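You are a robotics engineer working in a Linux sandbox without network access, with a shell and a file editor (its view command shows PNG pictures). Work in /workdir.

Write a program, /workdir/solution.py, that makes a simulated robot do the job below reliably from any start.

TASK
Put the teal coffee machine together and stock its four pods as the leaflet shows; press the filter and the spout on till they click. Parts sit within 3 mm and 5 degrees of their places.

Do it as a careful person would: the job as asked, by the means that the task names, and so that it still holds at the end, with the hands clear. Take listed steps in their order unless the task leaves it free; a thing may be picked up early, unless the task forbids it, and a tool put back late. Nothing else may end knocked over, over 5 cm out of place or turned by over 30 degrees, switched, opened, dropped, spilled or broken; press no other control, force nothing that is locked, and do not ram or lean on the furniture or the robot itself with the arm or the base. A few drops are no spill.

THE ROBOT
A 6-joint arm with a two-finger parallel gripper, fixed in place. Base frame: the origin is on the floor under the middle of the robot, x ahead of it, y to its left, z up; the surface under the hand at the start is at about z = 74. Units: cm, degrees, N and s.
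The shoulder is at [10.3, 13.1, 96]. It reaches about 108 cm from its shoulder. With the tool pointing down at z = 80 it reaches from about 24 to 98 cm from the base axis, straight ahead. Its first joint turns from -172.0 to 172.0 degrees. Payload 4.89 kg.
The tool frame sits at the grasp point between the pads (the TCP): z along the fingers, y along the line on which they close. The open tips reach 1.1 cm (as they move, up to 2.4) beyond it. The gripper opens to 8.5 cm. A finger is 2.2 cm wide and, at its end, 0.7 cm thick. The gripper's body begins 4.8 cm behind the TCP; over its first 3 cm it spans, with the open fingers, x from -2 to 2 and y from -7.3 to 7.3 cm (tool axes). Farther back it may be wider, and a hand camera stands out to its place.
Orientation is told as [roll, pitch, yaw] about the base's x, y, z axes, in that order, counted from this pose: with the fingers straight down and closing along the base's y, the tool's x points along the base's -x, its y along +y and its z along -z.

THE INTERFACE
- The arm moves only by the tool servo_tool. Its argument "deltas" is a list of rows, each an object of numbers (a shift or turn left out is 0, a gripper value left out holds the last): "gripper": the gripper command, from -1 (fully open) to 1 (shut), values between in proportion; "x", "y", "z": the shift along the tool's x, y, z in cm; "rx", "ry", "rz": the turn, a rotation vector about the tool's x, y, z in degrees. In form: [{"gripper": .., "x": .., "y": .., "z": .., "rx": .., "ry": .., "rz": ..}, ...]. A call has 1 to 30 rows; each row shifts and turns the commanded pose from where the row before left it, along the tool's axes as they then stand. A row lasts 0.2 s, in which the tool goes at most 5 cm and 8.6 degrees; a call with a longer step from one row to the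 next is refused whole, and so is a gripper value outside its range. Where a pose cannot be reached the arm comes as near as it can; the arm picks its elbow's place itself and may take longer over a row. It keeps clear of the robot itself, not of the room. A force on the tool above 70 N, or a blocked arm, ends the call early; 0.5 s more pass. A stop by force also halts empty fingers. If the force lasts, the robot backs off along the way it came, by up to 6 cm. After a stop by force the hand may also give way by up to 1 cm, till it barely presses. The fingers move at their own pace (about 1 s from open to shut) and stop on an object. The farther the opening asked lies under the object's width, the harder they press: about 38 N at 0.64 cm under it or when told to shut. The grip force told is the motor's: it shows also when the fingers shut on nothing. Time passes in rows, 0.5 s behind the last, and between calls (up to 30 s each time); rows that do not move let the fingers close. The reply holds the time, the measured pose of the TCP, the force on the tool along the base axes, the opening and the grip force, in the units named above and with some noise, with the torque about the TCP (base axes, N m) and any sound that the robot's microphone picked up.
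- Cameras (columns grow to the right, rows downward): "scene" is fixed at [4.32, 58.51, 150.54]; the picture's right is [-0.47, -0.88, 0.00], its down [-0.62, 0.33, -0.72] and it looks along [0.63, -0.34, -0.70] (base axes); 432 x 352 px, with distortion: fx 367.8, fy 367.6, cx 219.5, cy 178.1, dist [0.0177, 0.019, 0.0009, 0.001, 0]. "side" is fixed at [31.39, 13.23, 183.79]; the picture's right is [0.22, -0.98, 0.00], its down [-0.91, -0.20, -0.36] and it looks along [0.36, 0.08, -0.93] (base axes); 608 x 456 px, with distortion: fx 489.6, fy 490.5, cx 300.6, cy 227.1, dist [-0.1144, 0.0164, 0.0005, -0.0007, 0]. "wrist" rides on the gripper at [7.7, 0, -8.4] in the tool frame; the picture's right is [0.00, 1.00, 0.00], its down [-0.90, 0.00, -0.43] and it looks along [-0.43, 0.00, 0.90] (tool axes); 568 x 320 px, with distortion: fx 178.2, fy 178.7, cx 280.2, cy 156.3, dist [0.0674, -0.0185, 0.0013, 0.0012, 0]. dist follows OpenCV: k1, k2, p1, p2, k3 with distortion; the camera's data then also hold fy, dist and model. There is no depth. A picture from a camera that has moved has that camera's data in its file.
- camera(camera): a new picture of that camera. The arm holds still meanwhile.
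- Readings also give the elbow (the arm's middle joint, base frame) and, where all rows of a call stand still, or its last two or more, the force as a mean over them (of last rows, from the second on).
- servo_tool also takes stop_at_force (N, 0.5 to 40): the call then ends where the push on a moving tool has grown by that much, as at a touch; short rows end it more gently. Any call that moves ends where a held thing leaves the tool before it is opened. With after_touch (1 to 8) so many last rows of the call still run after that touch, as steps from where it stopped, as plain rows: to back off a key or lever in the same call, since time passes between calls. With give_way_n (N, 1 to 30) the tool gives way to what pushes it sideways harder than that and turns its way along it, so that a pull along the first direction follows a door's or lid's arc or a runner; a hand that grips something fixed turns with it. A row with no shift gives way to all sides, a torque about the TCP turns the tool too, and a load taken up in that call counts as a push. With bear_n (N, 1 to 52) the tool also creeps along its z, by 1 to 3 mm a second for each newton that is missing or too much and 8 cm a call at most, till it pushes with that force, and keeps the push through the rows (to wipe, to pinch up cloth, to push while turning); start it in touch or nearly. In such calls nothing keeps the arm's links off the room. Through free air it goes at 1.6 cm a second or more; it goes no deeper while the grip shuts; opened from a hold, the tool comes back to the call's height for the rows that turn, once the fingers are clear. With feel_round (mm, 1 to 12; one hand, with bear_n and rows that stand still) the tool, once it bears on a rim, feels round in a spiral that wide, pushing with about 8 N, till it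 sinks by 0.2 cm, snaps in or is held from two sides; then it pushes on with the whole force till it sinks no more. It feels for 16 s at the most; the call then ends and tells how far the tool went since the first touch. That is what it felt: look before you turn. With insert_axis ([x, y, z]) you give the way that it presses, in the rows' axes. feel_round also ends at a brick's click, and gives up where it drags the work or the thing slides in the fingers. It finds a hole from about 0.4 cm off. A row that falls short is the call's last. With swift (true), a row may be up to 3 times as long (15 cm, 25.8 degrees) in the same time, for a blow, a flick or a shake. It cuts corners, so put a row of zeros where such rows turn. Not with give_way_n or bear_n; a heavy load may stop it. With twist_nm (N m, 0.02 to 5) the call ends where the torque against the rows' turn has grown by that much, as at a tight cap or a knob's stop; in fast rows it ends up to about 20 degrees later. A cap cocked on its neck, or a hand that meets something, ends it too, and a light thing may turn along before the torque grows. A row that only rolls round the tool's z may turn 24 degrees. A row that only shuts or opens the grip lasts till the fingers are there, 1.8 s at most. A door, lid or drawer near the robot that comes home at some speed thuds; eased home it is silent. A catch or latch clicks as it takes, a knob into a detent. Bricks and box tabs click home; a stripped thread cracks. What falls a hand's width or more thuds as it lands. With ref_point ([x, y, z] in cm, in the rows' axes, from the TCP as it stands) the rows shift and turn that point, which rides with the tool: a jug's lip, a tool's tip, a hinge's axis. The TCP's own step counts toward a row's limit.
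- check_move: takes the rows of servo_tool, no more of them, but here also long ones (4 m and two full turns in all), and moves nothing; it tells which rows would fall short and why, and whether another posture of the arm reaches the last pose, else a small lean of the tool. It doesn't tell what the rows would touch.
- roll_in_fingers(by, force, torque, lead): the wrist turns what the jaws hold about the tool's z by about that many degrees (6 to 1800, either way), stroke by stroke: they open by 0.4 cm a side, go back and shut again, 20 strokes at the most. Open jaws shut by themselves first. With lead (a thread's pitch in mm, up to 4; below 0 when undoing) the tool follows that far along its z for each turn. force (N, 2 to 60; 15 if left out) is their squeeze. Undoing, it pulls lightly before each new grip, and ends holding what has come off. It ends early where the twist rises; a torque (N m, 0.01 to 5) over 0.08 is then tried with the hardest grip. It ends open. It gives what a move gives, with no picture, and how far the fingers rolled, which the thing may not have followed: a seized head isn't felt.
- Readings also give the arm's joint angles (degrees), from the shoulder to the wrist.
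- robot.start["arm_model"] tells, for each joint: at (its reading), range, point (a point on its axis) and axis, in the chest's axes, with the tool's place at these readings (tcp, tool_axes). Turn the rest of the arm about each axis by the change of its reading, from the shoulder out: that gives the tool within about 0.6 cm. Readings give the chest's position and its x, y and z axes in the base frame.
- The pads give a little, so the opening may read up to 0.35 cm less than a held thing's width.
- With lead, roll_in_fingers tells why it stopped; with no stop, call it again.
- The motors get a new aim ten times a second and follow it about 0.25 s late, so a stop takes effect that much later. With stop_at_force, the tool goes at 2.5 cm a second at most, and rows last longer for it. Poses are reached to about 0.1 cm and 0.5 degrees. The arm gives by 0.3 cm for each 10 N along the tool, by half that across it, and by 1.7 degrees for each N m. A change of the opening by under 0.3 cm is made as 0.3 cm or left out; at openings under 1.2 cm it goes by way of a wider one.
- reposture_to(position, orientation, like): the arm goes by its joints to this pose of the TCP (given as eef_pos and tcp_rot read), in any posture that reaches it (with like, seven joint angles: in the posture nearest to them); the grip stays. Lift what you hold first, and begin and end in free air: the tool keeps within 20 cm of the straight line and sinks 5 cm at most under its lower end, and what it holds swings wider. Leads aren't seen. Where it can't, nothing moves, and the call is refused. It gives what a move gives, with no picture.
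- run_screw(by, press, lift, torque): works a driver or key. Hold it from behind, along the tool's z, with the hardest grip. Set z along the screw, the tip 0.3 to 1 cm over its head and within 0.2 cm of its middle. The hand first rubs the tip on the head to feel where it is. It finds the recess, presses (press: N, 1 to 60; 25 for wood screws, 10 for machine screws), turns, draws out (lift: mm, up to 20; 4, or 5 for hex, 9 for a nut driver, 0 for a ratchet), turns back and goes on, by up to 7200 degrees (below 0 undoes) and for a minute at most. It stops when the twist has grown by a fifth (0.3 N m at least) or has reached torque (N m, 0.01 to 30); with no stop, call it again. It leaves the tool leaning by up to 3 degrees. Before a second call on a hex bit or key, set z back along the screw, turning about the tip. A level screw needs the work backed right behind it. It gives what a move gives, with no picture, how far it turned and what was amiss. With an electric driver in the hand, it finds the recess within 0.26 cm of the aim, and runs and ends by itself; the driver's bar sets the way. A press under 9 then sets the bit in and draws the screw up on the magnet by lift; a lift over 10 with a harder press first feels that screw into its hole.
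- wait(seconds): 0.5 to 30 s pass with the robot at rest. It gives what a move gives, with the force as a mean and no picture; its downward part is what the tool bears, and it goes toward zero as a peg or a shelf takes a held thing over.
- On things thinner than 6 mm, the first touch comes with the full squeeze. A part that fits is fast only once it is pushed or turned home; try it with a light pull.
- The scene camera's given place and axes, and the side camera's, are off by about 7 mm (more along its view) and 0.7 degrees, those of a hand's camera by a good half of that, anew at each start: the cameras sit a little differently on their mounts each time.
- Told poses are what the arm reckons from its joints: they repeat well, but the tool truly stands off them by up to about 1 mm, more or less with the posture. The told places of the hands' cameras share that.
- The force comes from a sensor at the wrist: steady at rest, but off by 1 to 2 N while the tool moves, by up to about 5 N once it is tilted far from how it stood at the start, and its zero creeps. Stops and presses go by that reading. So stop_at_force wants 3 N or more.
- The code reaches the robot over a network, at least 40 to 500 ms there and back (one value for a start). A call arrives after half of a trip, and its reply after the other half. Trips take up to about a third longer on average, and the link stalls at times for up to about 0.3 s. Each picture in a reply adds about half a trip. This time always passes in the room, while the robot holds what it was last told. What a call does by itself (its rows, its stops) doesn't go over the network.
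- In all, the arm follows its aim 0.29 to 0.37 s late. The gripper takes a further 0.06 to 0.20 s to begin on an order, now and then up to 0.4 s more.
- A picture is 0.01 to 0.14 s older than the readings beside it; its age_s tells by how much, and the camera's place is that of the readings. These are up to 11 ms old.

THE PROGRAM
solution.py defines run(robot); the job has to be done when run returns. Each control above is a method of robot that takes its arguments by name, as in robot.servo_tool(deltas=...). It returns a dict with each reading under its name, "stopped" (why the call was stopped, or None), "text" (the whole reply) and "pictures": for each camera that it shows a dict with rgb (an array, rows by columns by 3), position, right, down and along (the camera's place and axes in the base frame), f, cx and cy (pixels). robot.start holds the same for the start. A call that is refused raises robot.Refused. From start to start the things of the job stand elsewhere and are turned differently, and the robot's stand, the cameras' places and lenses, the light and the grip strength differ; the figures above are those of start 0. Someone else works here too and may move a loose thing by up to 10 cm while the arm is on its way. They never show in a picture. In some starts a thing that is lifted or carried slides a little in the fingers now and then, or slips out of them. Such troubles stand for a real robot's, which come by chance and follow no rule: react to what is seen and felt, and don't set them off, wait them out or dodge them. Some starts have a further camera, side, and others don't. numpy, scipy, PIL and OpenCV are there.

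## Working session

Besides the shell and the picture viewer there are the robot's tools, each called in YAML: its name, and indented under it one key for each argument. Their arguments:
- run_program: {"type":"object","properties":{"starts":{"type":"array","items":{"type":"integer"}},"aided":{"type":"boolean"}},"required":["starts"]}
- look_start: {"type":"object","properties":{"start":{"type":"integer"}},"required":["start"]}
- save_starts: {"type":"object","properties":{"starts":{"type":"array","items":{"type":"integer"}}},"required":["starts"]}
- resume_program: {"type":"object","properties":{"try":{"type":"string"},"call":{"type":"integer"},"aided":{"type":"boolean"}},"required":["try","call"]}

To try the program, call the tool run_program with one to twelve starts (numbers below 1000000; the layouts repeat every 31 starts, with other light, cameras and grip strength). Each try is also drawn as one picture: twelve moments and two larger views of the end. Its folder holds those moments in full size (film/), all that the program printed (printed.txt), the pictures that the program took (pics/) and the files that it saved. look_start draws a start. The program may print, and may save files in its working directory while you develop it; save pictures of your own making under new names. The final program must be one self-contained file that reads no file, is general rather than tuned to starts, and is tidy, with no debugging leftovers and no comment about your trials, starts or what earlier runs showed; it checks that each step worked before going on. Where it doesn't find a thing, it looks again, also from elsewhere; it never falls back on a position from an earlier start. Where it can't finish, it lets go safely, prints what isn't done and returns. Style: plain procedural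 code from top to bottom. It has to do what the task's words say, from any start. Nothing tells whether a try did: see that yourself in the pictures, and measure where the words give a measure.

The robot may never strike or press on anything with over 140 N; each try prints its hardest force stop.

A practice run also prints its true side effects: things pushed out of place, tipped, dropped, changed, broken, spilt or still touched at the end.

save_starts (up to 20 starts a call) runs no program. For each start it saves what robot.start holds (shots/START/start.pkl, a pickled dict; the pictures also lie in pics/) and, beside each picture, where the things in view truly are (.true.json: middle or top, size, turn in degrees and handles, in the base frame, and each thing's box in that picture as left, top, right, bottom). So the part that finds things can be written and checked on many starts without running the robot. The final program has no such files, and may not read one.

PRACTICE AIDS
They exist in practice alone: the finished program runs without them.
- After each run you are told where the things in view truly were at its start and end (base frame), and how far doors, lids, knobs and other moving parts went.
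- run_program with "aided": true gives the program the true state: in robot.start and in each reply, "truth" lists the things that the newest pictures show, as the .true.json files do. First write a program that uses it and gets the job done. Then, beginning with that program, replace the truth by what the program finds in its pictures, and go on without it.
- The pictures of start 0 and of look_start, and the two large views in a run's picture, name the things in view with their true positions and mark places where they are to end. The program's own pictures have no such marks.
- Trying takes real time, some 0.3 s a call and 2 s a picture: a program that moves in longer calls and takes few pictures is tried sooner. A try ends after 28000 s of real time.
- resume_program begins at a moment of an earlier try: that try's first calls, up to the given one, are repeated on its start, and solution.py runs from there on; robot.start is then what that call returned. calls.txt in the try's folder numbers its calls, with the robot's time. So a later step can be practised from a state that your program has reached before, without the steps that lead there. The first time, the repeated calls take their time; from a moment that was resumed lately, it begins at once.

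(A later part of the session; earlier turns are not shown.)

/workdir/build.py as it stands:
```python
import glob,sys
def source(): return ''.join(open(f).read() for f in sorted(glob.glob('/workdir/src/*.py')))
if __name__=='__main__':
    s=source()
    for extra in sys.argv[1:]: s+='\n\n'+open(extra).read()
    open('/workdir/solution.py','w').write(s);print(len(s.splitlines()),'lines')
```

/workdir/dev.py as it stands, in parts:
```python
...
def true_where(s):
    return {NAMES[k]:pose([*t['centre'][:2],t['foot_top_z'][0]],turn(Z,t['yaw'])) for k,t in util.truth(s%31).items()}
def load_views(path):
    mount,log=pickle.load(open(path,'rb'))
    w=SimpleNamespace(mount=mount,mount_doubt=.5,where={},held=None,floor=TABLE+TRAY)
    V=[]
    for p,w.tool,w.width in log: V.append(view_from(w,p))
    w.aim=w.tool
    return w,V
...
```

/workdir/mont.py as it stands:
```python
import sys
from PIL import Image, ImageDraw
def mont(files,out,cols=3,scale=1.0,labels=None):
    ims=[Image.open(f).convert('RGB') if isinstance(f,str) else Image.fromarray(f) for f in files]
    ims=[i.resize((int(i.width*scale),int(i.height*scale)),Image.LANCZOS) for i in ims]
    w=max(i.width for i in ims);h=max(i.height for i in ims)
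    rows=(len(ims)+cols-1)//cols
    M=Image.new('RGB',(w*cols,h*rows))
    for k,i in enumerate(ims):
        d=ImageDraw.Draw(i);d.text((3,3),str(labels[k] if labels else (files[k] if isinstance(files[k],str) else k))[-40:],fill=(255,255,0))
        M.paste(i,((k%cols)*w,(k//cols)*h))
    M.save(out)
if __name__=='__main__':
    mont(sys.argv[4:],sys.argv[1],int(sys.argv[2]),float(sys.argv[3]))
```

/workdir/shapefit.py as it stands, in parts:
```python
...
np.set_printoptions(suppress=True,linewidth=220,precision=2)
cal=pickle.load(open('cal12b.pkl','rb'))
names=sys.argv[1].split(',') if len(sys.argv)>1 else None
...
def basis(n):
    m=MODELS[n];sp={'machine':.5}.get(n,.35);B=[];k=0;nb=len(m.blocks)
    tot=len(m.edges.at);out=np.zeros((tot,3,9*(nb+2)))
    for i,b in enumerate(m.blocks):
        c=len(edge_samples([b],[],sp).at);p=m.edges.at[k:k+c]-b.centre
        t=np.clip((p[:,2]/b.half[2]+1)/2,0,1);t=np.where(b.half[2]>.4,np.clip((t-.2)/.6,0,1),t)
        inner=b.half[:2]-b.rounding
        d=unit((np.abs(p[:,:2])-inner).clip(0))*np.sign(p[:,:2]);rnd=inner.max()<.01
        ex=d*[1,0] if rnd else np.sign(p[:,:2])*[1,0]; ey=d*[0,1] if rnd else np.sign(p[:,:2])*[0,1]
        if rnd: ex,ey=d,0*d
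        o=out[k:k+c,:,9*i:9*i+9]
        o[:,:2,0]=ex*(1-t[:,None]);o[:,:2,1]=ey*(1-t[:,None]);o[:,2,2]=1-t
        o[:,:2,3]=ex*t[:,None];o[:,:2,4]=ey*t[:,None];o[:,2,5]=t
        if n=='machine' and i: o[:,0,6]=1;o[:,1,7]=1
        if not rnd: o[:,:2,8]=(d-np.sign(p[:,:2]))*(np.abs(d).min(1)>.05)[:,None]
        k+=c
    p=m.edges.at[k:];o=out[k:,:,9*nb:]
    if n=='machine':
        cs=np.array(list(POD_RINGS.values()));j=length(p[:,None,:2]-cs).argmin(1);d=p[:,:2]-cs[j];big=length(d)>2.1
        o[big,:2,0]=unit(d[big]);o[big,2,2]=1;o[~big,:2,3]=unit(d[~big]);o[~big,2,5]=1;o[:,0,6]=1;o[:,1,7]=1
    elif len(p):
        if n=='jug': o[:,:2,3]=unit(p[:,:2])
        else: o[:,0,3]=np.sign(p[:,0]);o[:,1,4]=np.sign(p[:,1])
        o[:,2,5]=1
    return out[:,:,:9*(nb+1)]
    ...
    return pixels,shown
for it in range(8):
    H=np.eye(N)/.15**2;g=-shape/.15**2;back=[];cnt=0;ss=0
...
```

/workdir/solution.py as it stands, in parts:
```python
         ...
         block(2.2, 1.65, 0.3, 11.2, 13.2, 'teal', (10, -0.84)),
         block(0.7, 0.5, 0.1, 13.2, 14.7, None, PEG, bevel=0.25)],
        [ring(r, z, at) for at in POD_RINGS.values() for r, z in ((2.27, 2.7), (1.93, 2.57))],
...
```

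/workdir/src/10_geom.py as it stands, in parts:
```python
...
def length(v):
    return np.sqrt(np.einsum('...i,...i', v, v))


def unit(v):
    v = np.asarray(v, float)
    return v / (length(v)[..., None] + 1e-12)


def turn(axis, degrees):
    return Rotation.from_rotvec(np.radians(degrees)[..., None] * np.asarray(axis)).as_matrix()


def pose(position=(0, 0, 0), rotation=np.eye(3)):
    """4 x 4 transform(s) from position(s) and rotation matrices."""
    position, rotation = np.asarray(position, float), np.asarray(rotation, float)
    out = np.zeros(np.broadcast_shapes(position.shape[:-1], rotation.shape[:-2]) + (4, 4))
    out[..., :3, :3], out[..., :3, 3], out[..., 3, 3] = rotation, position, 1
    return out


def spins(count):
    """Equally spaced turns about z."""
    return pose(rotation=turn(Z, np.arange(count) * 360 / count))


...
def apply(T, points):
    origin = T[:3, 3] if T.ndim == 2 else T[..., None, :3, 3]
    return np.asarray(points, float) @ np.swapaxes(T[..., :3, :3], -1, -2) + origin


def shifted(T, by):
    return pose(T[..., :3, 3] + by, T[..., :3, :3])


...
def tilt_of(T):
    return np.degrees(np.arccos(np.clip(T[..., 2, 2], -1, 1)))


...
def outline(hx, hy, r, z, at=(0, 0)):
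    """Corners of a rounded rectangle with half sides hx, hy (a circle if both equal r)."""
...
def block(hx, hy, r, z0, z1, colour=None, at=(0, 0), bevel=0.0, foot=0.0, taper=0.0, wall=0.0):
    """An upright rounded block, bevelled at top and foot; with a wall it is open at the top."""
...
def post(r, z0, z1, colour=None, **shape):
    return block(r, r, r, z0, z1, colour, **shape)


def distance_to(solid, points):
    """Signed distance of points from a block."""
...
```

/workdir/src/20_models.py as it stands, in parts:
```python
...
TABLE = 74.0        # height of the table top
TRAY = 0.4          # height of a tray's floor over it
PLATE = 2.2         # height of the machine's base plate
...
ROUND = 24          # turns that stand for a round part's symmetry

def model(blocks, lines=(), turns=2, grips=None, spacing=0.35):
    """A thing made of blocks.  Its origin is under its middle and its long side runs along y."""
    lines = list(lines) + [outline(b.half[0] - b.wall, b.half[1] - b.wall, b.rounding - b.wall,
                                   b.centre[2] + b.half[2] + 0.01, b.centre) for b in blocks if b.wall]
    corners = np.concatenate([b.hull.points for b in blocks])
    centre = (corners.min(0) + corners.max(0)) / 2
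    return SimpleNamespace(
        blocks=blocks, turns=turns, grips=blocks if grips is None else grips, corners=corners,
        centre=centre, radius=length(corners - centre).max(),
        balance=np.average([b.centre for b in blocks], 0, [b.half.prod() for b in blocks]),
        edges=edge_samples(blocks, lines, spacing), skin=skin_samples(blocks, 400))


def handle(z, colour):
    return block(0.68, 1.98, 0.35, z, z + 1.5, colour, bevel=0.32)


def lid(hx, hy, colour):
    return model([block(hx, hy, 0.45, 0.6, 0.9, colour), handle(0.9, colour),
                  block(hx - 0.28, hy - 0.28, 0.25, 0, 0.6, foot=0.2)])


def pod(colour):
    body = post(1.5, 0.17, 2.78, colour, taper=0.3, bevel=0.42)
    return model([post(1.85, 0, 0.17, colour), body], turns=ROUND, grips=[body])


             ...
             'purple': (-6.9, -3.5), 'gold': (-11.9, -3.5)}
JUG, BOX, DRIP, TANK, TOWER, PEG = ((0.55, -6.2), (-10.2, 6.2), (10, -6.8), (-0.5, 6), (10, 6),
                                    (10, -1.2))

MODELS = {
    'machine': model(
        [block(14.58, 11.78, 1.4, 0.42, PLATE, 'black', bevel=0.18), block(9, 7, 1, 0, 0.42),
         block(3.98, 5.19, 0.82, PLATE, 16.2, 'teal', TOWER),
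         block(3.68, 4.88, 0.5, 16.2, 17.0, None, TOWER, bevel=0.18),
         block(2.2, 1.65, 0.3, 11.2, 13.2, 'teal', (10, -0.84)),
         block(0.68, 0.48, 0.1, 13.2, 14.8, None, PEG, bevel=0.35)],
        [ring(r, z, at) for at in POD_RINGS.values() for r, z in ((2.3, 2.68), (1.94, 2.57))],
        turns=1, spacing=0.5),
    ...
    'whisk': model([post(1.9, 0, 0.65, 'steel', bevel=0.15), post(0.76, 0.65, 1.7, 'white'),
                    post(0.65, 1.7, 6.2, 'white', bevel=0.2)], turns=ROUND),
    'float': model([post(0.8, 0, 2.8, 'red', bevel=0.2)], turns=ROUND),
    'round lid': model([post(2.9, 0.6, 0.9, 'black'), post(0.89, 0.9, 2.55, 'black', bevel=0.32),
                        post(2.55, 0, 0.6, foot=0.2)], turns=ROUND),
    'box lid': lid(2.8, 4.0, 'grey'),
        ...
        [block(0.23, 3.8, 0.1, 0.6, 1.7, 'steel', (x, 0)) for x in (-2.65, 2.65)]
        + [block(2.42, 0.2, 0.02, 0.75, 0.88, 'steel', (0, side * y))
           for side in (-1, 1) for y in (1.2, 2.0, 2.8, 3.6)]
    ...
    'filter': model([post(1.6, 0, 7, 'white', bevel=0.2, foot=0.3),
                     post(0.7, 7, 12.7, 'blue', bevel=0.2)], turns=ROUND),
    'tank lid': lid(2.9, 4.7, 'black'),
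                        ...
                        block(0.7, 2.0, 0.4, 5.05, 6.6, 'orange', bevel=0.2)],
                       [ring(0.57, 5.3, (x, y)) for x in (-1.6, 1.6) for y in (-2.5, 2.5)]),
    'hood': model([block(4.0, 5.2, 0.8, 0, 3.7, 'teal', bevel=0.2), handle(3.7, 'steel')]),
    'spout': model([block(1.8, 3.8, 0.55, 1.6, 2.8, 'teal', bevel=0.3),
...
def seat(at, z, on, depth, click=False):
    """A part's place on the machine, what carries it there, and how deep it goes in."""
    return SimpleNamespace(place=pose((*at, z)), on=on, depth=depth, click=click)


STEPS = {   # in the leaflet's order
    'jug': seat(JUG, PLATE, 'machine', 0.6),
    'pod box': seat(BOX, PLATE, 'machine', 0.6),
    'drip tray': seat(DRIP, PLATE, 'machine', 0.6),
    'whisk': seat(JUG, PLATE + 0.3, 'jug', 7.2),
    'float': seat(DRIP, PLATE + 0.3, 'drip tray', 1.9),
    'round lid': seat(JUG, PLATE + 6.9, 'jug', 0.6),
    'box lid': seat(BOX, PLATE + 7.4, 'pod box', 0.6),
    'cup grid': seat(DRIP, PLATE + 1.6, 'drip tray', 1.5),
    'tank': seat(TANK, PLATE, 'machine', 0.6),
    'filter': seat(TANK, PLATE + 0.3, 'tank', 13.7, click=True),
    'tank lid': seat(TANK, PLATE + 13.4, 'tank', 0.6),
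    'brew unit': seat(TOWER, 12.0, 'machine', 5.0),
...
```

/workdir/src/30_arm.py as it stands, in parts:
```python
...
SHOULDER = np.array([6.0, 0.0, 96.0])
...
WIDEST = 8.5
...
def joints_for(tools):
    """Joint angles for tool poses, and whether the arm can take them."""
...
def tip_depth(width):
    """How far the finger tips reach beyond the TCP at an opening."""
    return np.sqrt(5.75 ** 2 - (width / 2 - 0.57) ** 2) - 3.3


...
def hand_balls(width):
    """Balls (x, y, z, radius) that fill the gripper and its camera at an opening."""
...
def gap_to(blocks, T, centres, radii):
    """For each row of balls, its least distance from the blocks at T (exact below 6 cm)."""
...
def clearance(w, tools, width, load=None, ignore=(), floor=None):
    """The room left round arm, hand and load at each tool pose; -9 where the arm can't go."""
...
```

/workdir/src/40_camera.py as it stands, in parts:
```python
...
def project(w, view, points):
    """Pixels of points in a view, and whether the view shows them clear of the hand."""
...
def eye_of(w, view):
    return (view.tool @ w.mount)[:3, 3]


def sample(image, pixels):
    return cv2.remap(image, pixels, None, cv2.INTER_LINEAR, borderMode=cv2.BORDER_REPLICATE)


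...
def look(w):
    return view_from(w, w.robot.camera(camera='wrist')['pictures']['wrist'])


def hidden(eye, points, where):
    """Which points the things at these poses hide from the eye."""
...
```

```bash
cd /workdir && python3 - <<'E'
s=open('src/20_models.py').read()
s=s.replace("""         block(0.68, 0.48, 0.1, 13.2, 14.8, None, PEG, bevel=0.35)],
""","""         block(0.68, 0.48, 0.1, 13.2, 14.8, None, PEG, bevel=0.35),
         post(3.3, PLATE, 2.75, at=JUG, wall=0.35), block(3.2, 4.4, 0.8, PLATE, 2.75, at=BOX, wall=0.35),
         block(3.3, 4.2, 0.8, PLATE, 2.75, at=DRIP, wall=0.35),
         block(3.3, 5.1, 0.8, PLATE, 2.75, at=TANK, wall=0.35)],
""")
open('src/20_models.py','w').write(s)
E
cat > e14.py <<'E'
exec(open('/workdir/dev.py').read())
cal=pickle.load(open('cal12c.pkl','rb'))
xs=np.arange(-15,15,.04);ys=np.arange(12,-12,-.04)
ims=[]
for z in (2.2,2.7):
    G=np.stack(np.broadcast_arrays(xs[None],ys[:,None],z),-1);S=0;Wt=0;E=0
    for s in range(12):
        w,V=load_views(f'runs/009_start{s}/look.pkl');w.mount,w.where=cal[s];M=w.where['machine'];P=apply(M,G)
        for v in V[8:12]:
            u,sh=project(w,v,P);d=eye_of(w,v)-P
            hid=hidden(eye_of(w,v),P[::5,::5].reshape(-1,3)+Z*.7,{'machine':M}).reshape(P[::5,::5].shape[:2])
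            hid=cv2.dilate(cv2.resize(hid.astype(np.uint8),P.shape[1::-1]),np.ones((15,15)))
            g=sample(v.image,u).mean(-1);g=g/np.median(g[sh]+1e-3)
            wt=sh*(1-hid)*d[...,2]**2/length(d)**4
            S=S+g*wt;Wt=Wt+wt
    im=np.dstack([((S/(Wt+1e-12)-.45)*300).clip(0,255).astype(np.uint8)]*3).copy()
    for at,h in ((JUG,(2.9,2.9,2.9)),(BOX,(2.8,4,.45)),(DRIP,(2.9,3.8,.45)),(TANK,(2.9,4.7,.5))):
        o=outline(*h,0,at);cv2.polylines(im,[(np.c_[o[:,0]+15,12-o[:,1]]/.04*16).astype(np.int32)],True,(255,0,0),1,cv2.LINE_AA,4)
    ims.append(im)
mont(ims,'v/a.png',2,1.2)
E
python3 e14.py
```

```text
(no output)
```

View /workdir/v/a.png

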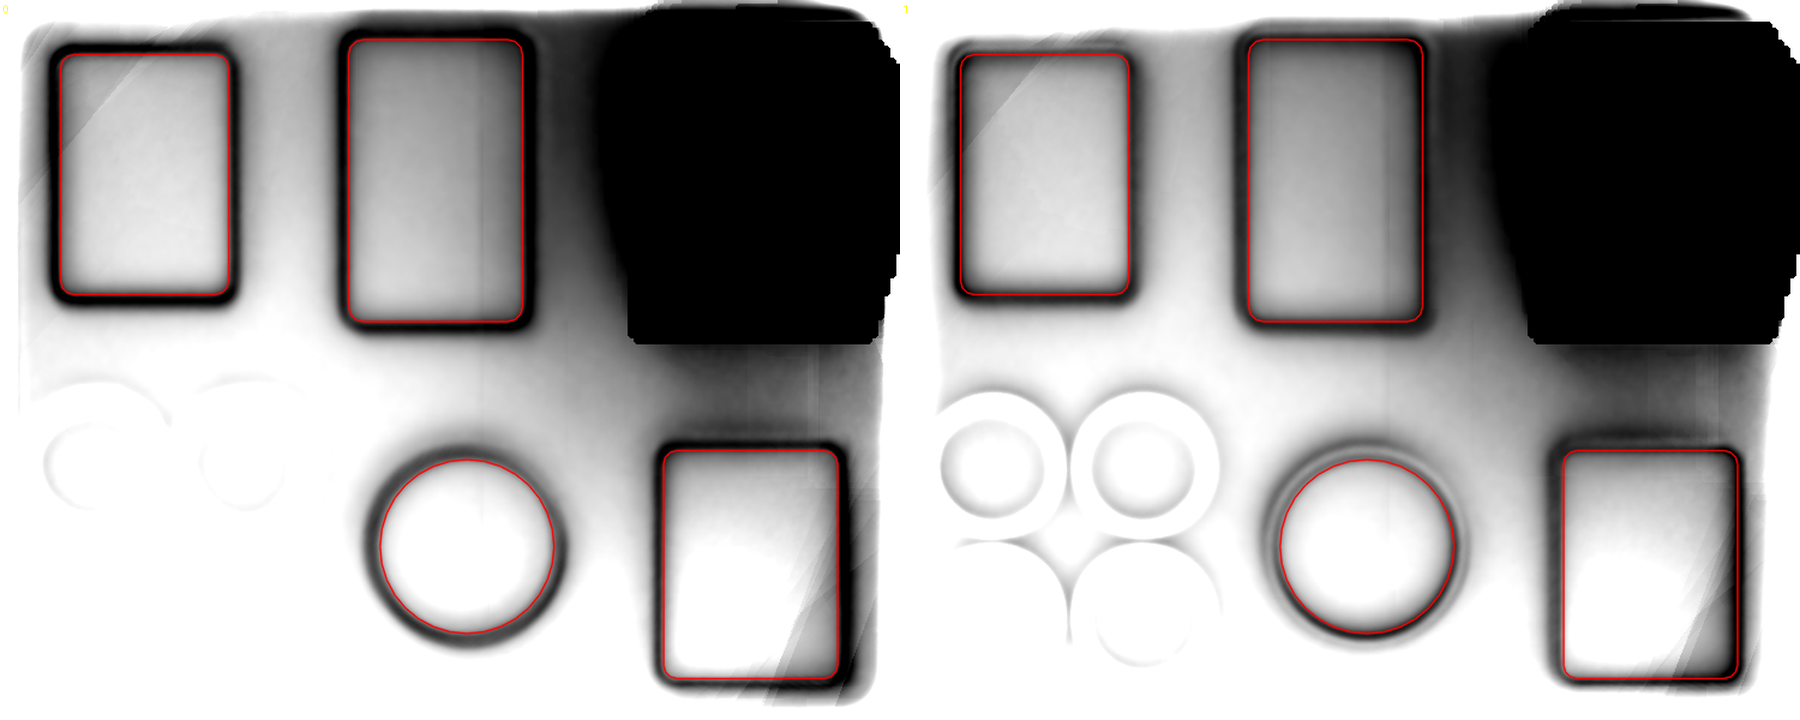

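```bash
cd /workdir && python3 - <<'E'
s=open('shapefit.py').read()
s=s.replace("o[:,0,6]=1;o[:,1,7]=1\n    elif","""o[:,0,6]=1;o[:,1,7]=1
        rim=np.nonzero(p[:,2]>2.74)[0];o[rim]=0
        for j in rim:
            i=min(range(nb-4,nb),key=lambda i:abs(distance_to(m.blocks[i],p[j])));b=m.blocks[i];q=p[j,:2]-b.centre[:2]
            out[k+j,0,9*i+6]=out[k+j,1,9*i+7]=1
            o[j,:2,8]=unit((np.abs(q)-b.half[:2]+b.rounding).clip(0))*np.sign(q);o[j,2,4]=1
    elif""").replace("cal12b.pkl","cal12c.pkl").replace("range(8):","range(6):")
open('shapefit.py','w').write(s)
E
python3 shapefit.py machine,'cup grid',whisk,'box lid','tank lid','round lid',hood
```

```text
0 30215.0 0.782
1 32021.0 0.632
2 32455.0 0.589
3 27441.0 0.428
4 27675.0 0.419
5 27778.0 0.416
ex0 ey0 z0 | ex1 ey1 z1 | sx sy round
machine    0 -0.02 -0.01 +0.04 +0.01 +0.01 -0.04    .     .  -0.03
machine    2 +0.01 +0.03 +0.00 +0.02 +0.02 -0.07 -0.01 +0.01 +0.08
machine    3 -0.11 -0.08 +0.02 -0.00 -0.01 +0.02 -0.02 +0.02 -0.06
machine    4 -0.04 -0.00 +0.04 -0.01 +0.00 -0.03 -0.01 +0.00 +0.03
machine    5 -0.01 -0.01 +0.02 -0.11 -0.10 +0.11 -0.01 -0.01 -0.10
machine    6 +0.00    .  -0.06 -0.14    .  -0.09 -0.08 -0.03    . 
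machine    7 -0.05 -0.06 +0.00 -0.13 -0.14 -0.10 -0.02 -0.05 -0.09
machine    8 -0.04 -0.15 +0.02 -0.19 -0.25 +0.17 -0.00 -0.08 -0.14
machine    9 -0.11 -0.04 +0.02 -0.22 -0.08 +0.01 -0.08 +0.00 -0.04
machine    10 +0.01    .  -0.01 -0.00 -0.02 +0.00 +0.01 -0.01 +0.16
cup grid   0 -0.16 +0.02 +0.20 -0.01 -0.05 -0.07    .     .     . 
cup grid   1 -0.15 -0.01 -0.13 -0.03 -0.04 -0.04    .     .     . 
cup grid   2    .  +0.01 +0.09 +0.13 +0.01 -0.03    .     .     . 
cup grid   3    .  +0.01 +0.11 +0.13 +0.01 -0.01    .     .     . 
cup grid   4    .  +0.00 +0.11 +0.10 -0.04 +0.03    .     .     . 
cup grid   5    .  -0.04 +0.04 +0.05 +0.01 +0.03    .     .     . 
cup grid   6    .  +0.01 +0.11 +0.13 +0.00 +0.00    .     .     . 
cup grid   7    .  +0.01 +0.11 +0.13 +0.01 +0.01    .     .     . 
cup grid   8    .  -0.01 +0.08 +0.10 -0.04 +0.12    .     .     . 
cup grid   9    .  +0.03 +0.12 +0.07 +0.05 -0.02    .     .     . 
cup grid   10 -0.28 +0.01 +0.13 -0.01    .     .     .     .     . 
cup grid   11 -0.28    .  -0.07 -0.02    .     .     .     .     . 
whisk      0 -0.06    .  +0.19 +0.06    .  -0.05    .     .     . 
whisk      1 -0.04    .  -0.03 -0.08    .     .     .     .     . 
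whisk      2 -0.02    .  -0.12 -0.02    .  +0.02    .     .     . 
box lid    0 -0.04 -0.00 +0.21 -0.02 -0.01 +0.00    .     .  +0.09
box lid    1 -0.05 -0.02 -0.04 -0.12 -0.13 +0.13    .     .  -0.08
box lid    2 -0.09 -0.02 +0.36    .     .     .     .     .     . 
tank lid   0 -0.04 -0.03 -0.10 -0.02 -0.02 -0.06    .     .  +0.07
tank lid   1 -0.02 +0.00 +0.00 -0.19 -0.15 +0.14    .     .  +0.00
tank lid   2    .     .  +0.09    .     .     .     .     .     . 
round lid  0 -0.03    .  -0.07 -0.01    .  -0.08    .     .     . 
round lid  1 -0.01    .  +0.03 -0.14    .  +0.20    .     .     . 
round lid  2    .     .  +0.01    .     .     .     .     .     . 
hood       0 -0.03 -0.05 +0.04 +0.00 -0.03 +0.03    .     .  +0.01
hood       1 -0.18 -0.01 -0.10 -0.13 -0.14 +0.15    .     .  -0.06
```

```bash
cd /workdir && python3 - <<'E'
s=open('src/20_models.py').read()
s=s.replace("block(0.68, 1.98, 0.35, z, z + 1.5, colour, bevel=0.32)","block(0.69, 1.99, 0.35, z, z + 1.4, colour, bevel=0.2)")
s=s.replace("13.2, 14.8, None, PEG, bevel=0.35)","13.2, 14.7, None, PEG, bevel=0.25)")
s=s.replace("post(0.89, 0.9, 2.55, 'black', bevel=0.32)","post(0.89, 0.9, 2.4, 'black', bevel=0.2)")
s=s.replace("""         post(3.3, PLATE, 2.75, at=JUG, wall=0.35), block(3.2, 4.4, 0.8, PLATE, 2.75, at=BOX, wall=0.35),
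         block(3.3, 4.2, 0.8, PLATE, 2.75, at=DRIP, wall=0.35),
         block(3.3, 5.1, 0.8, PLATE, 2.75, at=TANK, wall=0.35)],
""","""         rim(JUG, 2.9, 2.9, 2.9), rim(BOX, 2.8, 4.0), rim(DRIP, 2.9, 3.8), rim(TANK, 2.9, 4.7)],
""")
s=s.replace("def lid(hx","""def rim(at, hx, hy, r=0.45):
    return block(hx + 0.35, hy + 0.35, r + 0.35, PLATE, PLATE + 0.5, at=at, wall=0.22)


def lid(hx""")
s=s.replace("((0.55, -6.2), (-10.2, 6.2), (10, -6.8), (-0.5, 6), (10, 6),\n                                    (10, -1.2))","(0.5, -6.2), (-10.2, 6.2), (10, -6.8), (-0.5, 6), (10, 6), (10, -1.2)")
s=s.replace("block(2.42, 0.2, 0.02, 0.75, 0.88, 'steel'","block(2.5, 0.2, 0.02, 0.8, 0.9, 'steel'")
s=s.replace("""    'jug': seat(JUG, PLATE, 'machine', 0.6),
    'pod box': seat(BOX, PLATE, 'machine', 0.6),
    'drip tray': seat(DRIP, PLATE, 'machine', 0.6),
""","""    'drip tray': seat(DRIP, PLATE, 'machine', 0.6),
    'jug': seat(JUG, PLATE, 'machine', 0.6),
    'pod box': seat(BOX, PLATE, 'machine', 0.6),
""").replace("""    'whisk': seat(JUG, PLATE + 0.3, 'jug', 7.2),
    'float': seat(DRIP, PLATE + 0.3, 'drip tray', 1.9),
""","""    'float': seat(DRIP, PLATE + 0.3, 'drip tray', 1.9),
    'whisk': seat(JUG, PLATE + 0.3, 'jug', 7.2),
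""").replace("""    'round lid': seat(JUG, PLATE + 6.9, 'jug', 0.6),
    'box lid': seat(BOX, PLATE + 7.4, 'pod box', 0.6),
    'cup grid': seat(DRIP, PLATE + 1.6, 'drip tray', 1.5),
""","""    'cup grid': seat(DRIP, PLATE + 1.6, 'drip tray', 1.5),
    'round lid': seat(JUG, PLATE + 6.9, 'jug', 0.6),
    'box lid': seat(BOX, PLATE + 7.4, 'pod box', 0.6),
""")
s=s.replace("""    'hood': model([block(4.0, 5.2, 0.8, 0, 3.7, 'teal', bevel=0.2), handle(3.7, 'steel')]),""","""    'hood': model([block(4.0, 5.2, 0.8, 0, 3.7, 'teal', bevel=0.2), handle(3.7, 'steel')], grips=[1]),""")
s=s.replace("blocks=blocks, turns=turns, grips=blocks if grips is None else grips, corners=corners,","blocks=blocks, turns=turns, corners=corners,\n        grips=[blocks[k] if isinstance(k, int) else k for k in grips],")
s=s.replace("turns=2, grips=None,","turns=2, grips=(0,),")
s=s.replace("block(hx - 0.28, hy - 0.28, 0.25, 0, 0.6, foot=0.2)])","block(hx - 0.28, hy - 0.28, 0.25, 0, 0.6, foot=0.2)], grips=[1, 0])")
s=s.replace("""    body = post(1.5, 0.17, 2.78, colour, taper=0.3, bevel=0.42)
    return model([post(1.85, 0, 0.17, colour), body], turns=ROUND, grips=[body])""","""    return model([post(1.5, 0.17, 2.78, colour, taper=0.3, bevel=0.42), post(1.85, 0, 0.17, colour)],
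                 turns=ROUND)""")
s=s.replace("post(0.65, 1.7, 6.2, 'white', bevel=0.2)], turns=ROUND)","post(0.65, 1.7, 6.2, 'white', bevel=0.2)], turns=ROUND, grips=[2])")
s=s.replace("post(2.55, 0, 0.6, foot=0.2)], turns=ROUND)","post(2.55, 0, 0.6, foot=0.2)], turns=ROUND, grips=[1, 0])")
s=s.replace("post(0.7, 7, 12.7, 'blue', bevel=0.2)], turns=ROUND)","post(0.7, 7, 12.7, 'blue', bevel=0.2)], turns=ROUND, grips=[1, 0])")
s=s.replace("for y in (-2.5, 2.5)]),","for y in (-2.5, 2.5)],\n                       grips=[1, 0]),")
open('src/20_models.py','w').write(s)
E
cat > src/60_plan.py <<'E'

# ---------------------------------------------------------------- choosing a grasp

PAD = 1.1           # half the width of a finger pad


def pinches(face, across, tilts):
    """Ways to lay a pad on a face: its tip, the direction it points, and the points it covers."""
    for tilt in tilts:
        inward = turn(across, tilt) @ -Z
        sideways = np.cross(across, inward)
        aside, ahead = face @ sideways, face @ inward
        for offset in 0.6 * np.arange(-12, 13) + aside.mean():
            under = np.abs(aside - offset) < PAD - 0.25
            for depth in (0.7, 1.0, 1.4, 1.9, 2.5) if under.any() else ():
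                tip = ahead[under].min() + depth
                yield offset * sideways + tip * inward, inward, face[under & (ahead < tip - 0.15)]


@lru_cache(None)
def grasps_of(name):
    """The grasps of a part, in groups of one width: tool poses in the part's frame, and costs."""
    thing, groups = MODELS[name], []
    tilts = np.arange(0 if thing.turns > 1 else -172.5, 181, 7.5)
    for rank, solid in enumerate(thing.grips):
        for across, along in [(X, Y), (Y, X)][:1 if thing.turns == ROUND else 2]:
            width = round(2 * solid.half @ across, 2)
            if width > WIDEST - 0.85:
                continue
            flat, high = solid.half @ along - solid.rounding, solid.half[2] - 0.08
            face = (solid.centre + np.linspace(-flat, flat, 1 + 2 * int(flat / 0.25))[:, None, None] * along
                    + np.linspace(-high, high, 2 + int(20 * high))[:, None] * Z).reshape(-1, 3)
            tools, costs = [], []
            for tip, inward, patch in pinches(face, across, tilts):
                middle = patch.mean(0)
                spread = length(patch - middle).mean()
                lever = length((middle - thing.balance) * [1, 1, 0.1])
                for y in (across, -across) if spread > 0.17 else ():
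                    tools.append(pose(tip - tip_depth(width) * inward + across * (solid.centre @ across),
                                      np.c_[np.cross(y, inward), y, inward]))
                    costs.append(0.5 / spread + 0.35 * lever + 2 * rank + 3 * (width > 7))
            tools, opening = np.array(tools), min(width + 1.8, WIDEST)
            room = own_room(thing, tools, width, opening)
            free = room > 0.2
            groups.append(SimpleNamespace(width=width, opening=opening, tools=tools[free],
                                          costs=(costs + 2 * (0.4 - room).clip(0))[free], skew=0))
    return groups


def own_room(thing, tools, width, opening):
    """The room between the part and the open hand, where the tips will be once it shuts."""
    balls = hand_balls(round(opening, 1))
    centres = apply(tools, balls[:, :3] + (tip_depth(width) - tip_depth(opening)) * Z)
    return gap_to(thing.blocks, np.eye(4), centres, balls[:, 3])


def posture_cost(tools):
    """How awkward the arm stands at tool poses; infinite where it can't take them."""
    joints, able = joints_for(tools)
    q = np.degrees(joints)
    cost = ((1 + tools[..., 2, 2]) * 4 + np.hypot(tools[..., 0, 2], tools[..., 1, 2])
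            + (25 - q[..., 2]).clip(0) / 12 + (np.abs(q[..., 5]) - 135).clip(0) / 20
            + (np.abs(q[..., 4] - 90) - 45).clip(0) / 15)
    return np.where(able, cost, np.inf)


def crowding(w, name, stops, opening, cost):
    """Add to cost for tight room at each of the stops; infinite where there is none."""
    gaps = np.where(np.isfinite(cost), 9.0, -9.0)
    for tools in stops:
        alive = gaps > 0.15
        gaps[alive] = np.minimum(gaps[alive], clearance(w, tools[alive], opening, ignore=[name]))
    return np.where(gaps > 0.15, cost + 2.5 * (1.2 - gaps).clip(0) ** 2, np.inf)


def plan_move(w, name, targets, rise, groups):
    """The best grasp that takes a part from where it is to one of the targets, or None.

    The part comes down on its target from rise cm above it."""
    starts = w.where[name] @ spins(MODELS[name].turns)
    best = SimpleNamespace(cost=np.inf)
    for group in groups:
        picks, puts = starts @ group.tools[:, None], targets @ group.tools[:, None]
        if group.skew:
            picks = skewed(picks, group.skew)
        pick_cost, put_cost = posture_cost(picks), posture_cost(puts)
        bound = group.costs + pick_cost.min(1) + put_cost.min(1)
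        order = np.argsort(bound)
        for batch in np.array_split(order, 1 + pick_cost.size // 500 + put_cost.size // 500):
            batch = batch[bound[batch] < best.cost]
            if not len(batch):
                break
            closing = tip_depth(group.width) - tip_depth(group.opening)
            a = crowding(w, name, [picks[batch] @ pose(k * Z) for k in (closing, -2, -4.5)],
                         group.opening, pick_cost[batch])
            b = crowding(w, name, [shifted(puts[batch], k * Z) for k in (0, rise / 2, rise, rise + 3)],
                         min(group.width + 0.8, WIDEST), put_cost[batch] + a.min(1, keepdims=True))
            total = group.costs[batch, None] + b
            i, j = np.unravel_index(total.argmin(), total.shape)
            if total[i, j] < best.cost:
                best = SimpleNamespace(cost=total[i, j], group=group, grasp=group.tools[batch[i]],
                                       pick=picks[batch[i], a[i].argmin()], target=targets[j])
    return best if np.isfinite(best.cost) else None


def skewed(tools, degrees):
    """Tool poses turned about the upright through the middle of their pads."""
    middle = tools[..., :3, 3] + tools[..., :3, 2]
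    return pose(middle) @ pose(rotation=turn(Z, degrees)) @ pose(-middle) @ tools
E
cat > e15.py <<'E'
exec(open('/workdir/dev.py').read())
t=time.time()
for n in STEPS: print(n,[(g.width,len(g.tools)) for g in grasps_of(n)],end='; ')
print(time.time()-t)
given=pickle.load(open('given.pkl','rb'))
for s in map(int,sys.argv[1:]):
    w=SimpleNamespace(where=true_where(s),held=None,floor=TABLE+TRAY);w.where['leaflet']=given[s][0]
    if s<12:
        f=pickle.load(open(f'v/found{s}.pkl','rb'))[1]
        for n in ('filter','spout','red pod')+(('float',) if s==7 else ()): w.where[n]=f[n]
    out=[];t=time.time()
    for n,st in STEPS.items():
        S=w.where['machine']@st.place
        if n in w.where:
            p=plan_move(w,n,S@spins(MODELS[n].turns),st.depth+1.5,grasps_of(n))
            if p is None:
                q=plan_move(w,n,pose([55,-5,130])@spins(24)@pose([0,0,-25]),1,grasps_of(n))
                out.append(f'{n}:'+('NONE' if q is None else f'stage{180-tilt_of(q.pick):.0f}'))
            elif p.cost>3 or tilt_of(p.pick)<175: out.append(f'{n}:{p.cost:.1f}/{180-tilt_of(p.pick):.0f}')
        w.where[n]=S
    print(s,round(time.time()-t),', '.join(out))
E
export OMP_NUM_THREADS=1; python3 e11.py 0 1 2 3 4 5 > v/o1 & python3 e11.py 6 7 8 9 10 11 > v/o2; wait; grep -h "missing\|tilt [0-9][0-9]" v/o1 v/o2;  python3 e15.py $(seq 0 2 30) > v/o1 & python3 e15.py $(seq 1 2 30) > v/o2; wait; cat v/o1; tail -n +2 v/o2
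```

```text
   spout      merit 0.30 alt 0.23 d 0.00 z 76.01 tilt 68
   float      merit 0.36 alt 0.25 d 1.44 z 74.95 tilt 90
   missing tank
   spout      merit 0.53 alt 0.27 d 0.00 z 75.03 tilt 11
   spout      merit 0.32 alt 0.25 d 0.00 z 75.72 tilt 76
   spout      merit 0.30 alt 0.23 d 0.00 z 76.16 tilt 75
drip tray [(np.float64(5.8), 2838), (np.float64(7.6), 2394)]; jug [(np.float64(5.8), 2062)]; pod box [(np.float64(5.6), 4374)]; float [(np.float64(1.6), 990)]; whisk [(np.float64(1.3), 992)]; cup grid [(np.float64(5.76), 2773), (np.float64(7.6), 2238)]; Traceback (most recent call last):
  File "/workdir/e15.py", line 3, in <module>
    for n in STEPS: print(n,[(g.width,len(g.tools)) for g in grasps_of(n)],end='; ')
                                                             ~~~~~~~~~^^^
  File "prog", line 965, in grasps_of
  File "prog", line 975, in own_room
  File "prog", line 56, in apply
IndexError: too many indices for array: array is 1-dimensional, but 2 were indexed
Traceback (most recent call last):
  File "/workdir/e15.py", line 3, in <module>
    for n in STEPS: print(n,[(g.width,len(g.tools)) for g in grasps_of(n)],end='; ')
                                                             ~~~~~~~~~^^^
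  File "prog", line 965, in grasps_of
  File "prog", line 975, in own_room
  File "prog", line 56, in apply
IndexError: too many indices for array: array is 1-dimensional, but 2 were indexed
```

```bash
cd /workdir && sed -i 's/post(2.55, 0, 0.6, foot=0.2)\], turns=ROUND, grips=\[1, 0\])/post(2.55, 0, 0.6, foot=0.2)], turns=ROUND, grips=[1])/' src/20_models.py && sed -i 's/(g.width,len/(float(g.width),len/' e15.py; export OMP_NUM_THREADS=1;  python3 e15.py $(seq 0 2 30) > v/o1 & python3 e15.py $(seq 1 2 30) > v/o2; wait; cat v/o1; tail -n +2 v/o2
```

```text
drip tray [(5.8, 2838), (7.6, 2394)]; jug [(5.8, 2062)]; pod box [(5.6, 4374)]; float [(1.6, 990)]; whisk [(1.3, 992)]; cup grid [(5.76, 2773), (7.6, 2238)]; round lid [(1.78, 28)]; box lid [(1.38, 278), (3.98, 112), (5.6, 2332)]; tank [(5.8, 5474)]; filter [(1.4, 1065), (3.2, 1796)]; tank lid [(1.38, 270), (3.98, 112), (5.8, 2642)]; brew unit [(1.4, 314), (4.0, 146), (5.06, 3600), (7.48, 2966)]; hood [(1.38, 266), (3.98, 108)]; spout [(3.6, 4762), (7.6, 2816)]; red pod [(2.7, 950)]; green pod [(2.7, 950)]; purple pod [(2.7, 950)]; gold pod [(2.7, 950)]; 4.300810813903809
0 7 drip tray:3.3/15, float:3.2/8, whisk:3.4/0, cup grid:3.0/15, tank:4.9/38, filter:8.1/38, tank lid:1.5/8, gold pod:1.9/8
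2 5 drip tray:1.9/8, float:2.5/8, whisk:3.4/0, tank:NONE, filter:4.2/22, tank lid:3.6/23, brew unit:2.2/8, green pod:2.4/15, gold pod:2.3/7
4 4 drip tray:2.3/8, float:2.6/8, whisk:3.4/0, tank:NONE, filter:4.4/23, tank lid:3.4/22, brew unit:2.5/15, green pod:2.1/8
6 6 drip tray:1.9/8, float:2.5/7, whisk:3.4/0, tank:5.3/38, tank lid:2.1/8, spout:stage17
8 6 drip tray:1.9/8, float:3.1/8, whisk:3.4/0, tank:10.0/60, filter:5.0/30, tank lid:3.7/30, brew unit:2.9/15, green pod:1.9/8, gold pod:1.9/8
10 7 drip tray:1.9/8, float:2.5/7, whisk:3.4/0, tank:3.0/30, filter:4.6/23, spout:stage39
12 4 drip tray:1.9/8, float:3.1/7, whisk:3.4/0, tank:4.2/30, tank lid:1.6/8, green pod:2.3/15
14 4 drip tray:1.9/8, float:3.1/8, whisk:3.4/0, tank:3.2/30
16 4 drip tray:2.5/15, float:2.5/7, whisk:3.4/0, tank:6.0/45, tank lid:2.6/15, brew unit:2.0/8, green pod:2.8/15
18 4 drip tray:1.9/8, float:2.5/7, whisk:3.4/0, round lid:5.1/0, tank:7.3/45, tank lid:2.7/22, brew unit:3.5/22, green pod:1.9/7, gold pod:1.9/8
20 4 drip tray:7.2/22, float:2.5/8, whisk:3.4/0, tank:3.8/30, tank lid:1.5/8, brew unit:1.9/8
22 4 drip tray:1.9/8, float:3.1/7, whisk:3.4/0, tank:7.7/52, tank lid:2.8/22, brew unit:4.0/22, hood:1.6/8, green pod:1.9/7
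24 4 drip tray:1.9/7, float:3.1/8, whisk:3.4/0
26 4 drip tray:3.0/0, float:2.5/7, whisk:3.4/0, tank:1.9/15, green pod:4.1/30
28 4 drip tray:1.9/8, float:3.1/8, whisk:3.4/0, tank:2.5/22, tank lid:2.1/15
30 5 drip tray:1.9/8, float:2.5/7, whisk:3.4/0, tank:3.3/30
1 5 drip tray:1.9/8, float:3.1/7, whisk:3.4/0, tank:8.0/53, filter:5.8/30, tank lid:2.6/15, brew unit:2.6/15, green pod:1.9/8
3 5 drip tray:1.9/8, float:3.1/7, whisk:3.4/0, tank:4.0/30, filter:3.3/15, tank lid:1.5/8, spout:1.1/9
5 5 drip tray:1.9/8, float:2.5/8, whisk:3.4/0, tank:6.9/45, filter:3.6/15, tank lid:2.8/22, brew unit:2.5/15, hood:1.6/8
7 7 drip tray:1.9/8, float:NONE, whisk:3.4/0, tank:NONE, filter:2.7/15, tank lid:3.2/22, brew unit:2.4/8, green pod:2.1/8
9 5 drip tray:1.9/8, float:2.5/8, whisk:3.4/0, tank:4.7/38, filter:1.6/8, tank lid:3.2/22, brew unit:2.5/15, green pod:3.5/22
11 7 drip tray:2.4/8, float:3.1/7, whisk:3.4/0, tank:2.2/15, spout:stage31
13 4 drip tray:1.9/8, float:2.5/8, whisk:3.4/0, tank:4.9/38, gold pod:3.5/22
15 4 drip tray:1.9/8, float:3.1/7, whisk:3.4/0, tank:3.0/22, tank lid:2.1/15, green pod:2.6/8
17 4 drip tray:1.9/8, float:2.5/7, whisk:3.4/0, tank:4.3/30, tank lid:1.6/8
19 4 drip tray:1.9/8, float:2.5/8, whisk:3.4/0, tank:4.3/30, tank lid:1.6/8, brew unit:2.0/8, green pod:2.7/15
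21 4 drip tray:1.9/8, float:2.5/7, whisk:3.4/0, tank:2.7/23
23 4 drip tray:1.9/8, float:2.5/7, whisk:3.4/0, tank:3.1/30
25 4 drip tray:1.9/8, float:2.5/8, whisk:3.4/0, tank:4.1/30
27 4 drip tray:1.9/8, float:2.5/7, whisk:3.4/0, tank:2.9/22, gold pod:1.9/8
29 4 drip tray:1.9/8, float:3.1/7, whisk:3.4/0, tank:3.1/30, green pod:2.3/8, gold pod:2.0/8
```

```bash
cd /workdir && cat > e16.py <<'E'
exec(open('/workdir/dev.py').read())
g=grasps_of('tank')[0]
for s in range(31):
    T=true_where(s)['tank'];P=T@spins(2)@g.tools[:,None];r=unit((T[:3,3]-SHOULDER)*[1,1,0])
    out=[]
    for sk in (0,5,-5,10,-10,15,-15,20,-20):
        Q=skewed(P,sk);m=None
        for d in np.arange(6,-6,-.25):
            ok=joints_for(shifted(Q,d*r))[1].any(1)
            if ok.any(): m=d;break
        out.append(m)
    if out[0]<2.5:
        d=out[0]
        ok=joints_for(shifted(P,d*r))[1];i,j=np.argwhere(ok)[0]
        print(s,out,'tilt',(180-tilt_of(P[i,j])).round(),'tcp',g.tools[i][:3,3],'q',np.degrees(joints_for(shifted(P,d*r)[i,j])[0]).round())
E
python3 e16.py
```

```text
1 [np.float64(1.25), np.float64(0.0), np.float64(2.25), np.float64(-1.0), np.float64(3.0), np.float64(-2.25), np.float64(3.75), np.float64(-4.0), np.float64(4.5)] tilt 60.0 tcp [ 0.   -5.69 12.36] q [-24.  90.   4. 130.  38. 132.]
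2 [np.float64(-1.75), np.float64(-3.0), np.float64(-0.5), np.float64(-4.75), np.float64(0.5), None, np.float64(1.5), None, np.float64(2.25)] tilt 60.0 tcp [ 0.   -5.69 11.67] q [-19.  89.   5. 113.  32. 113.]
4 [np.float64(-0.25), np.float64(-1.5), np.float64(0.75), np.float64(-2.75), np.float64(1.75), np.float64(-4.5), np.float64(2.5), None, np.float64(3.5)] tilt 60.0 tcp [ 0.   -5.69 12.36] q [-18.  89.   5. 122.  35. 123.]
5 [np.float64(2.25), np.float64(1.25), np.float64(3.0), np.float64(0.0), np.float64(4.0), np.float64(-1.25), np.float64(4.75), np.float64(-2.75), np.float64(5.5)] tilt 60.0 tcp [ 0.   -5.69 12.36] q [-18.  90.   4. 131.  39. 134.]
7 [np.float64(-0.25), np.float64(-1.5), np.float64(0.75), np.float64(-2.75), np.float64(1.75), np.float64(-4.75), np.float64(2.75), None, np.float64(3.5)] tilt 60.0 tcp [ 0.   -5.68 10.28] q [-72.  91.   4. 121.  34. 120.]
8 [np.float64(0.25), np.float64(-0.75), np.float64(1.25), np.float64(-2.0), np.float64(2.25), np.float64(-3.0), np.float64(3.0), np.float64(-4.75), np.float64(3.75)] tilt 60.0 tcp [ 0.   -5.68  9.59] q [-18.  92.   4. 133.  38. 133.]
18 [np.float64(2.0), np.float64(1.0), np.float64(2.75), np.float64(0.0), np.float64(3.5), np.float64(-1.0), np.float64(4.25), np.float64(-2.25), np.float64(4.75)] tilt 60.0 tcp [ 0.   -5.69 12.36] q [-20.  91.   5. 140.  45. 145.]
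22 [np.float64(1.5), np.float64(0.75), np.float64(2.5), np.float64(-0.25), np.float64(3.0), np.float64(-1.25), np.float64(3.75), np.float64(-2.5), np.float64(4.25)] tilt 60.0 tcp [ 0.   -5.68 10.28] q [-16.  93.   4. 143.  46. 147.]
```

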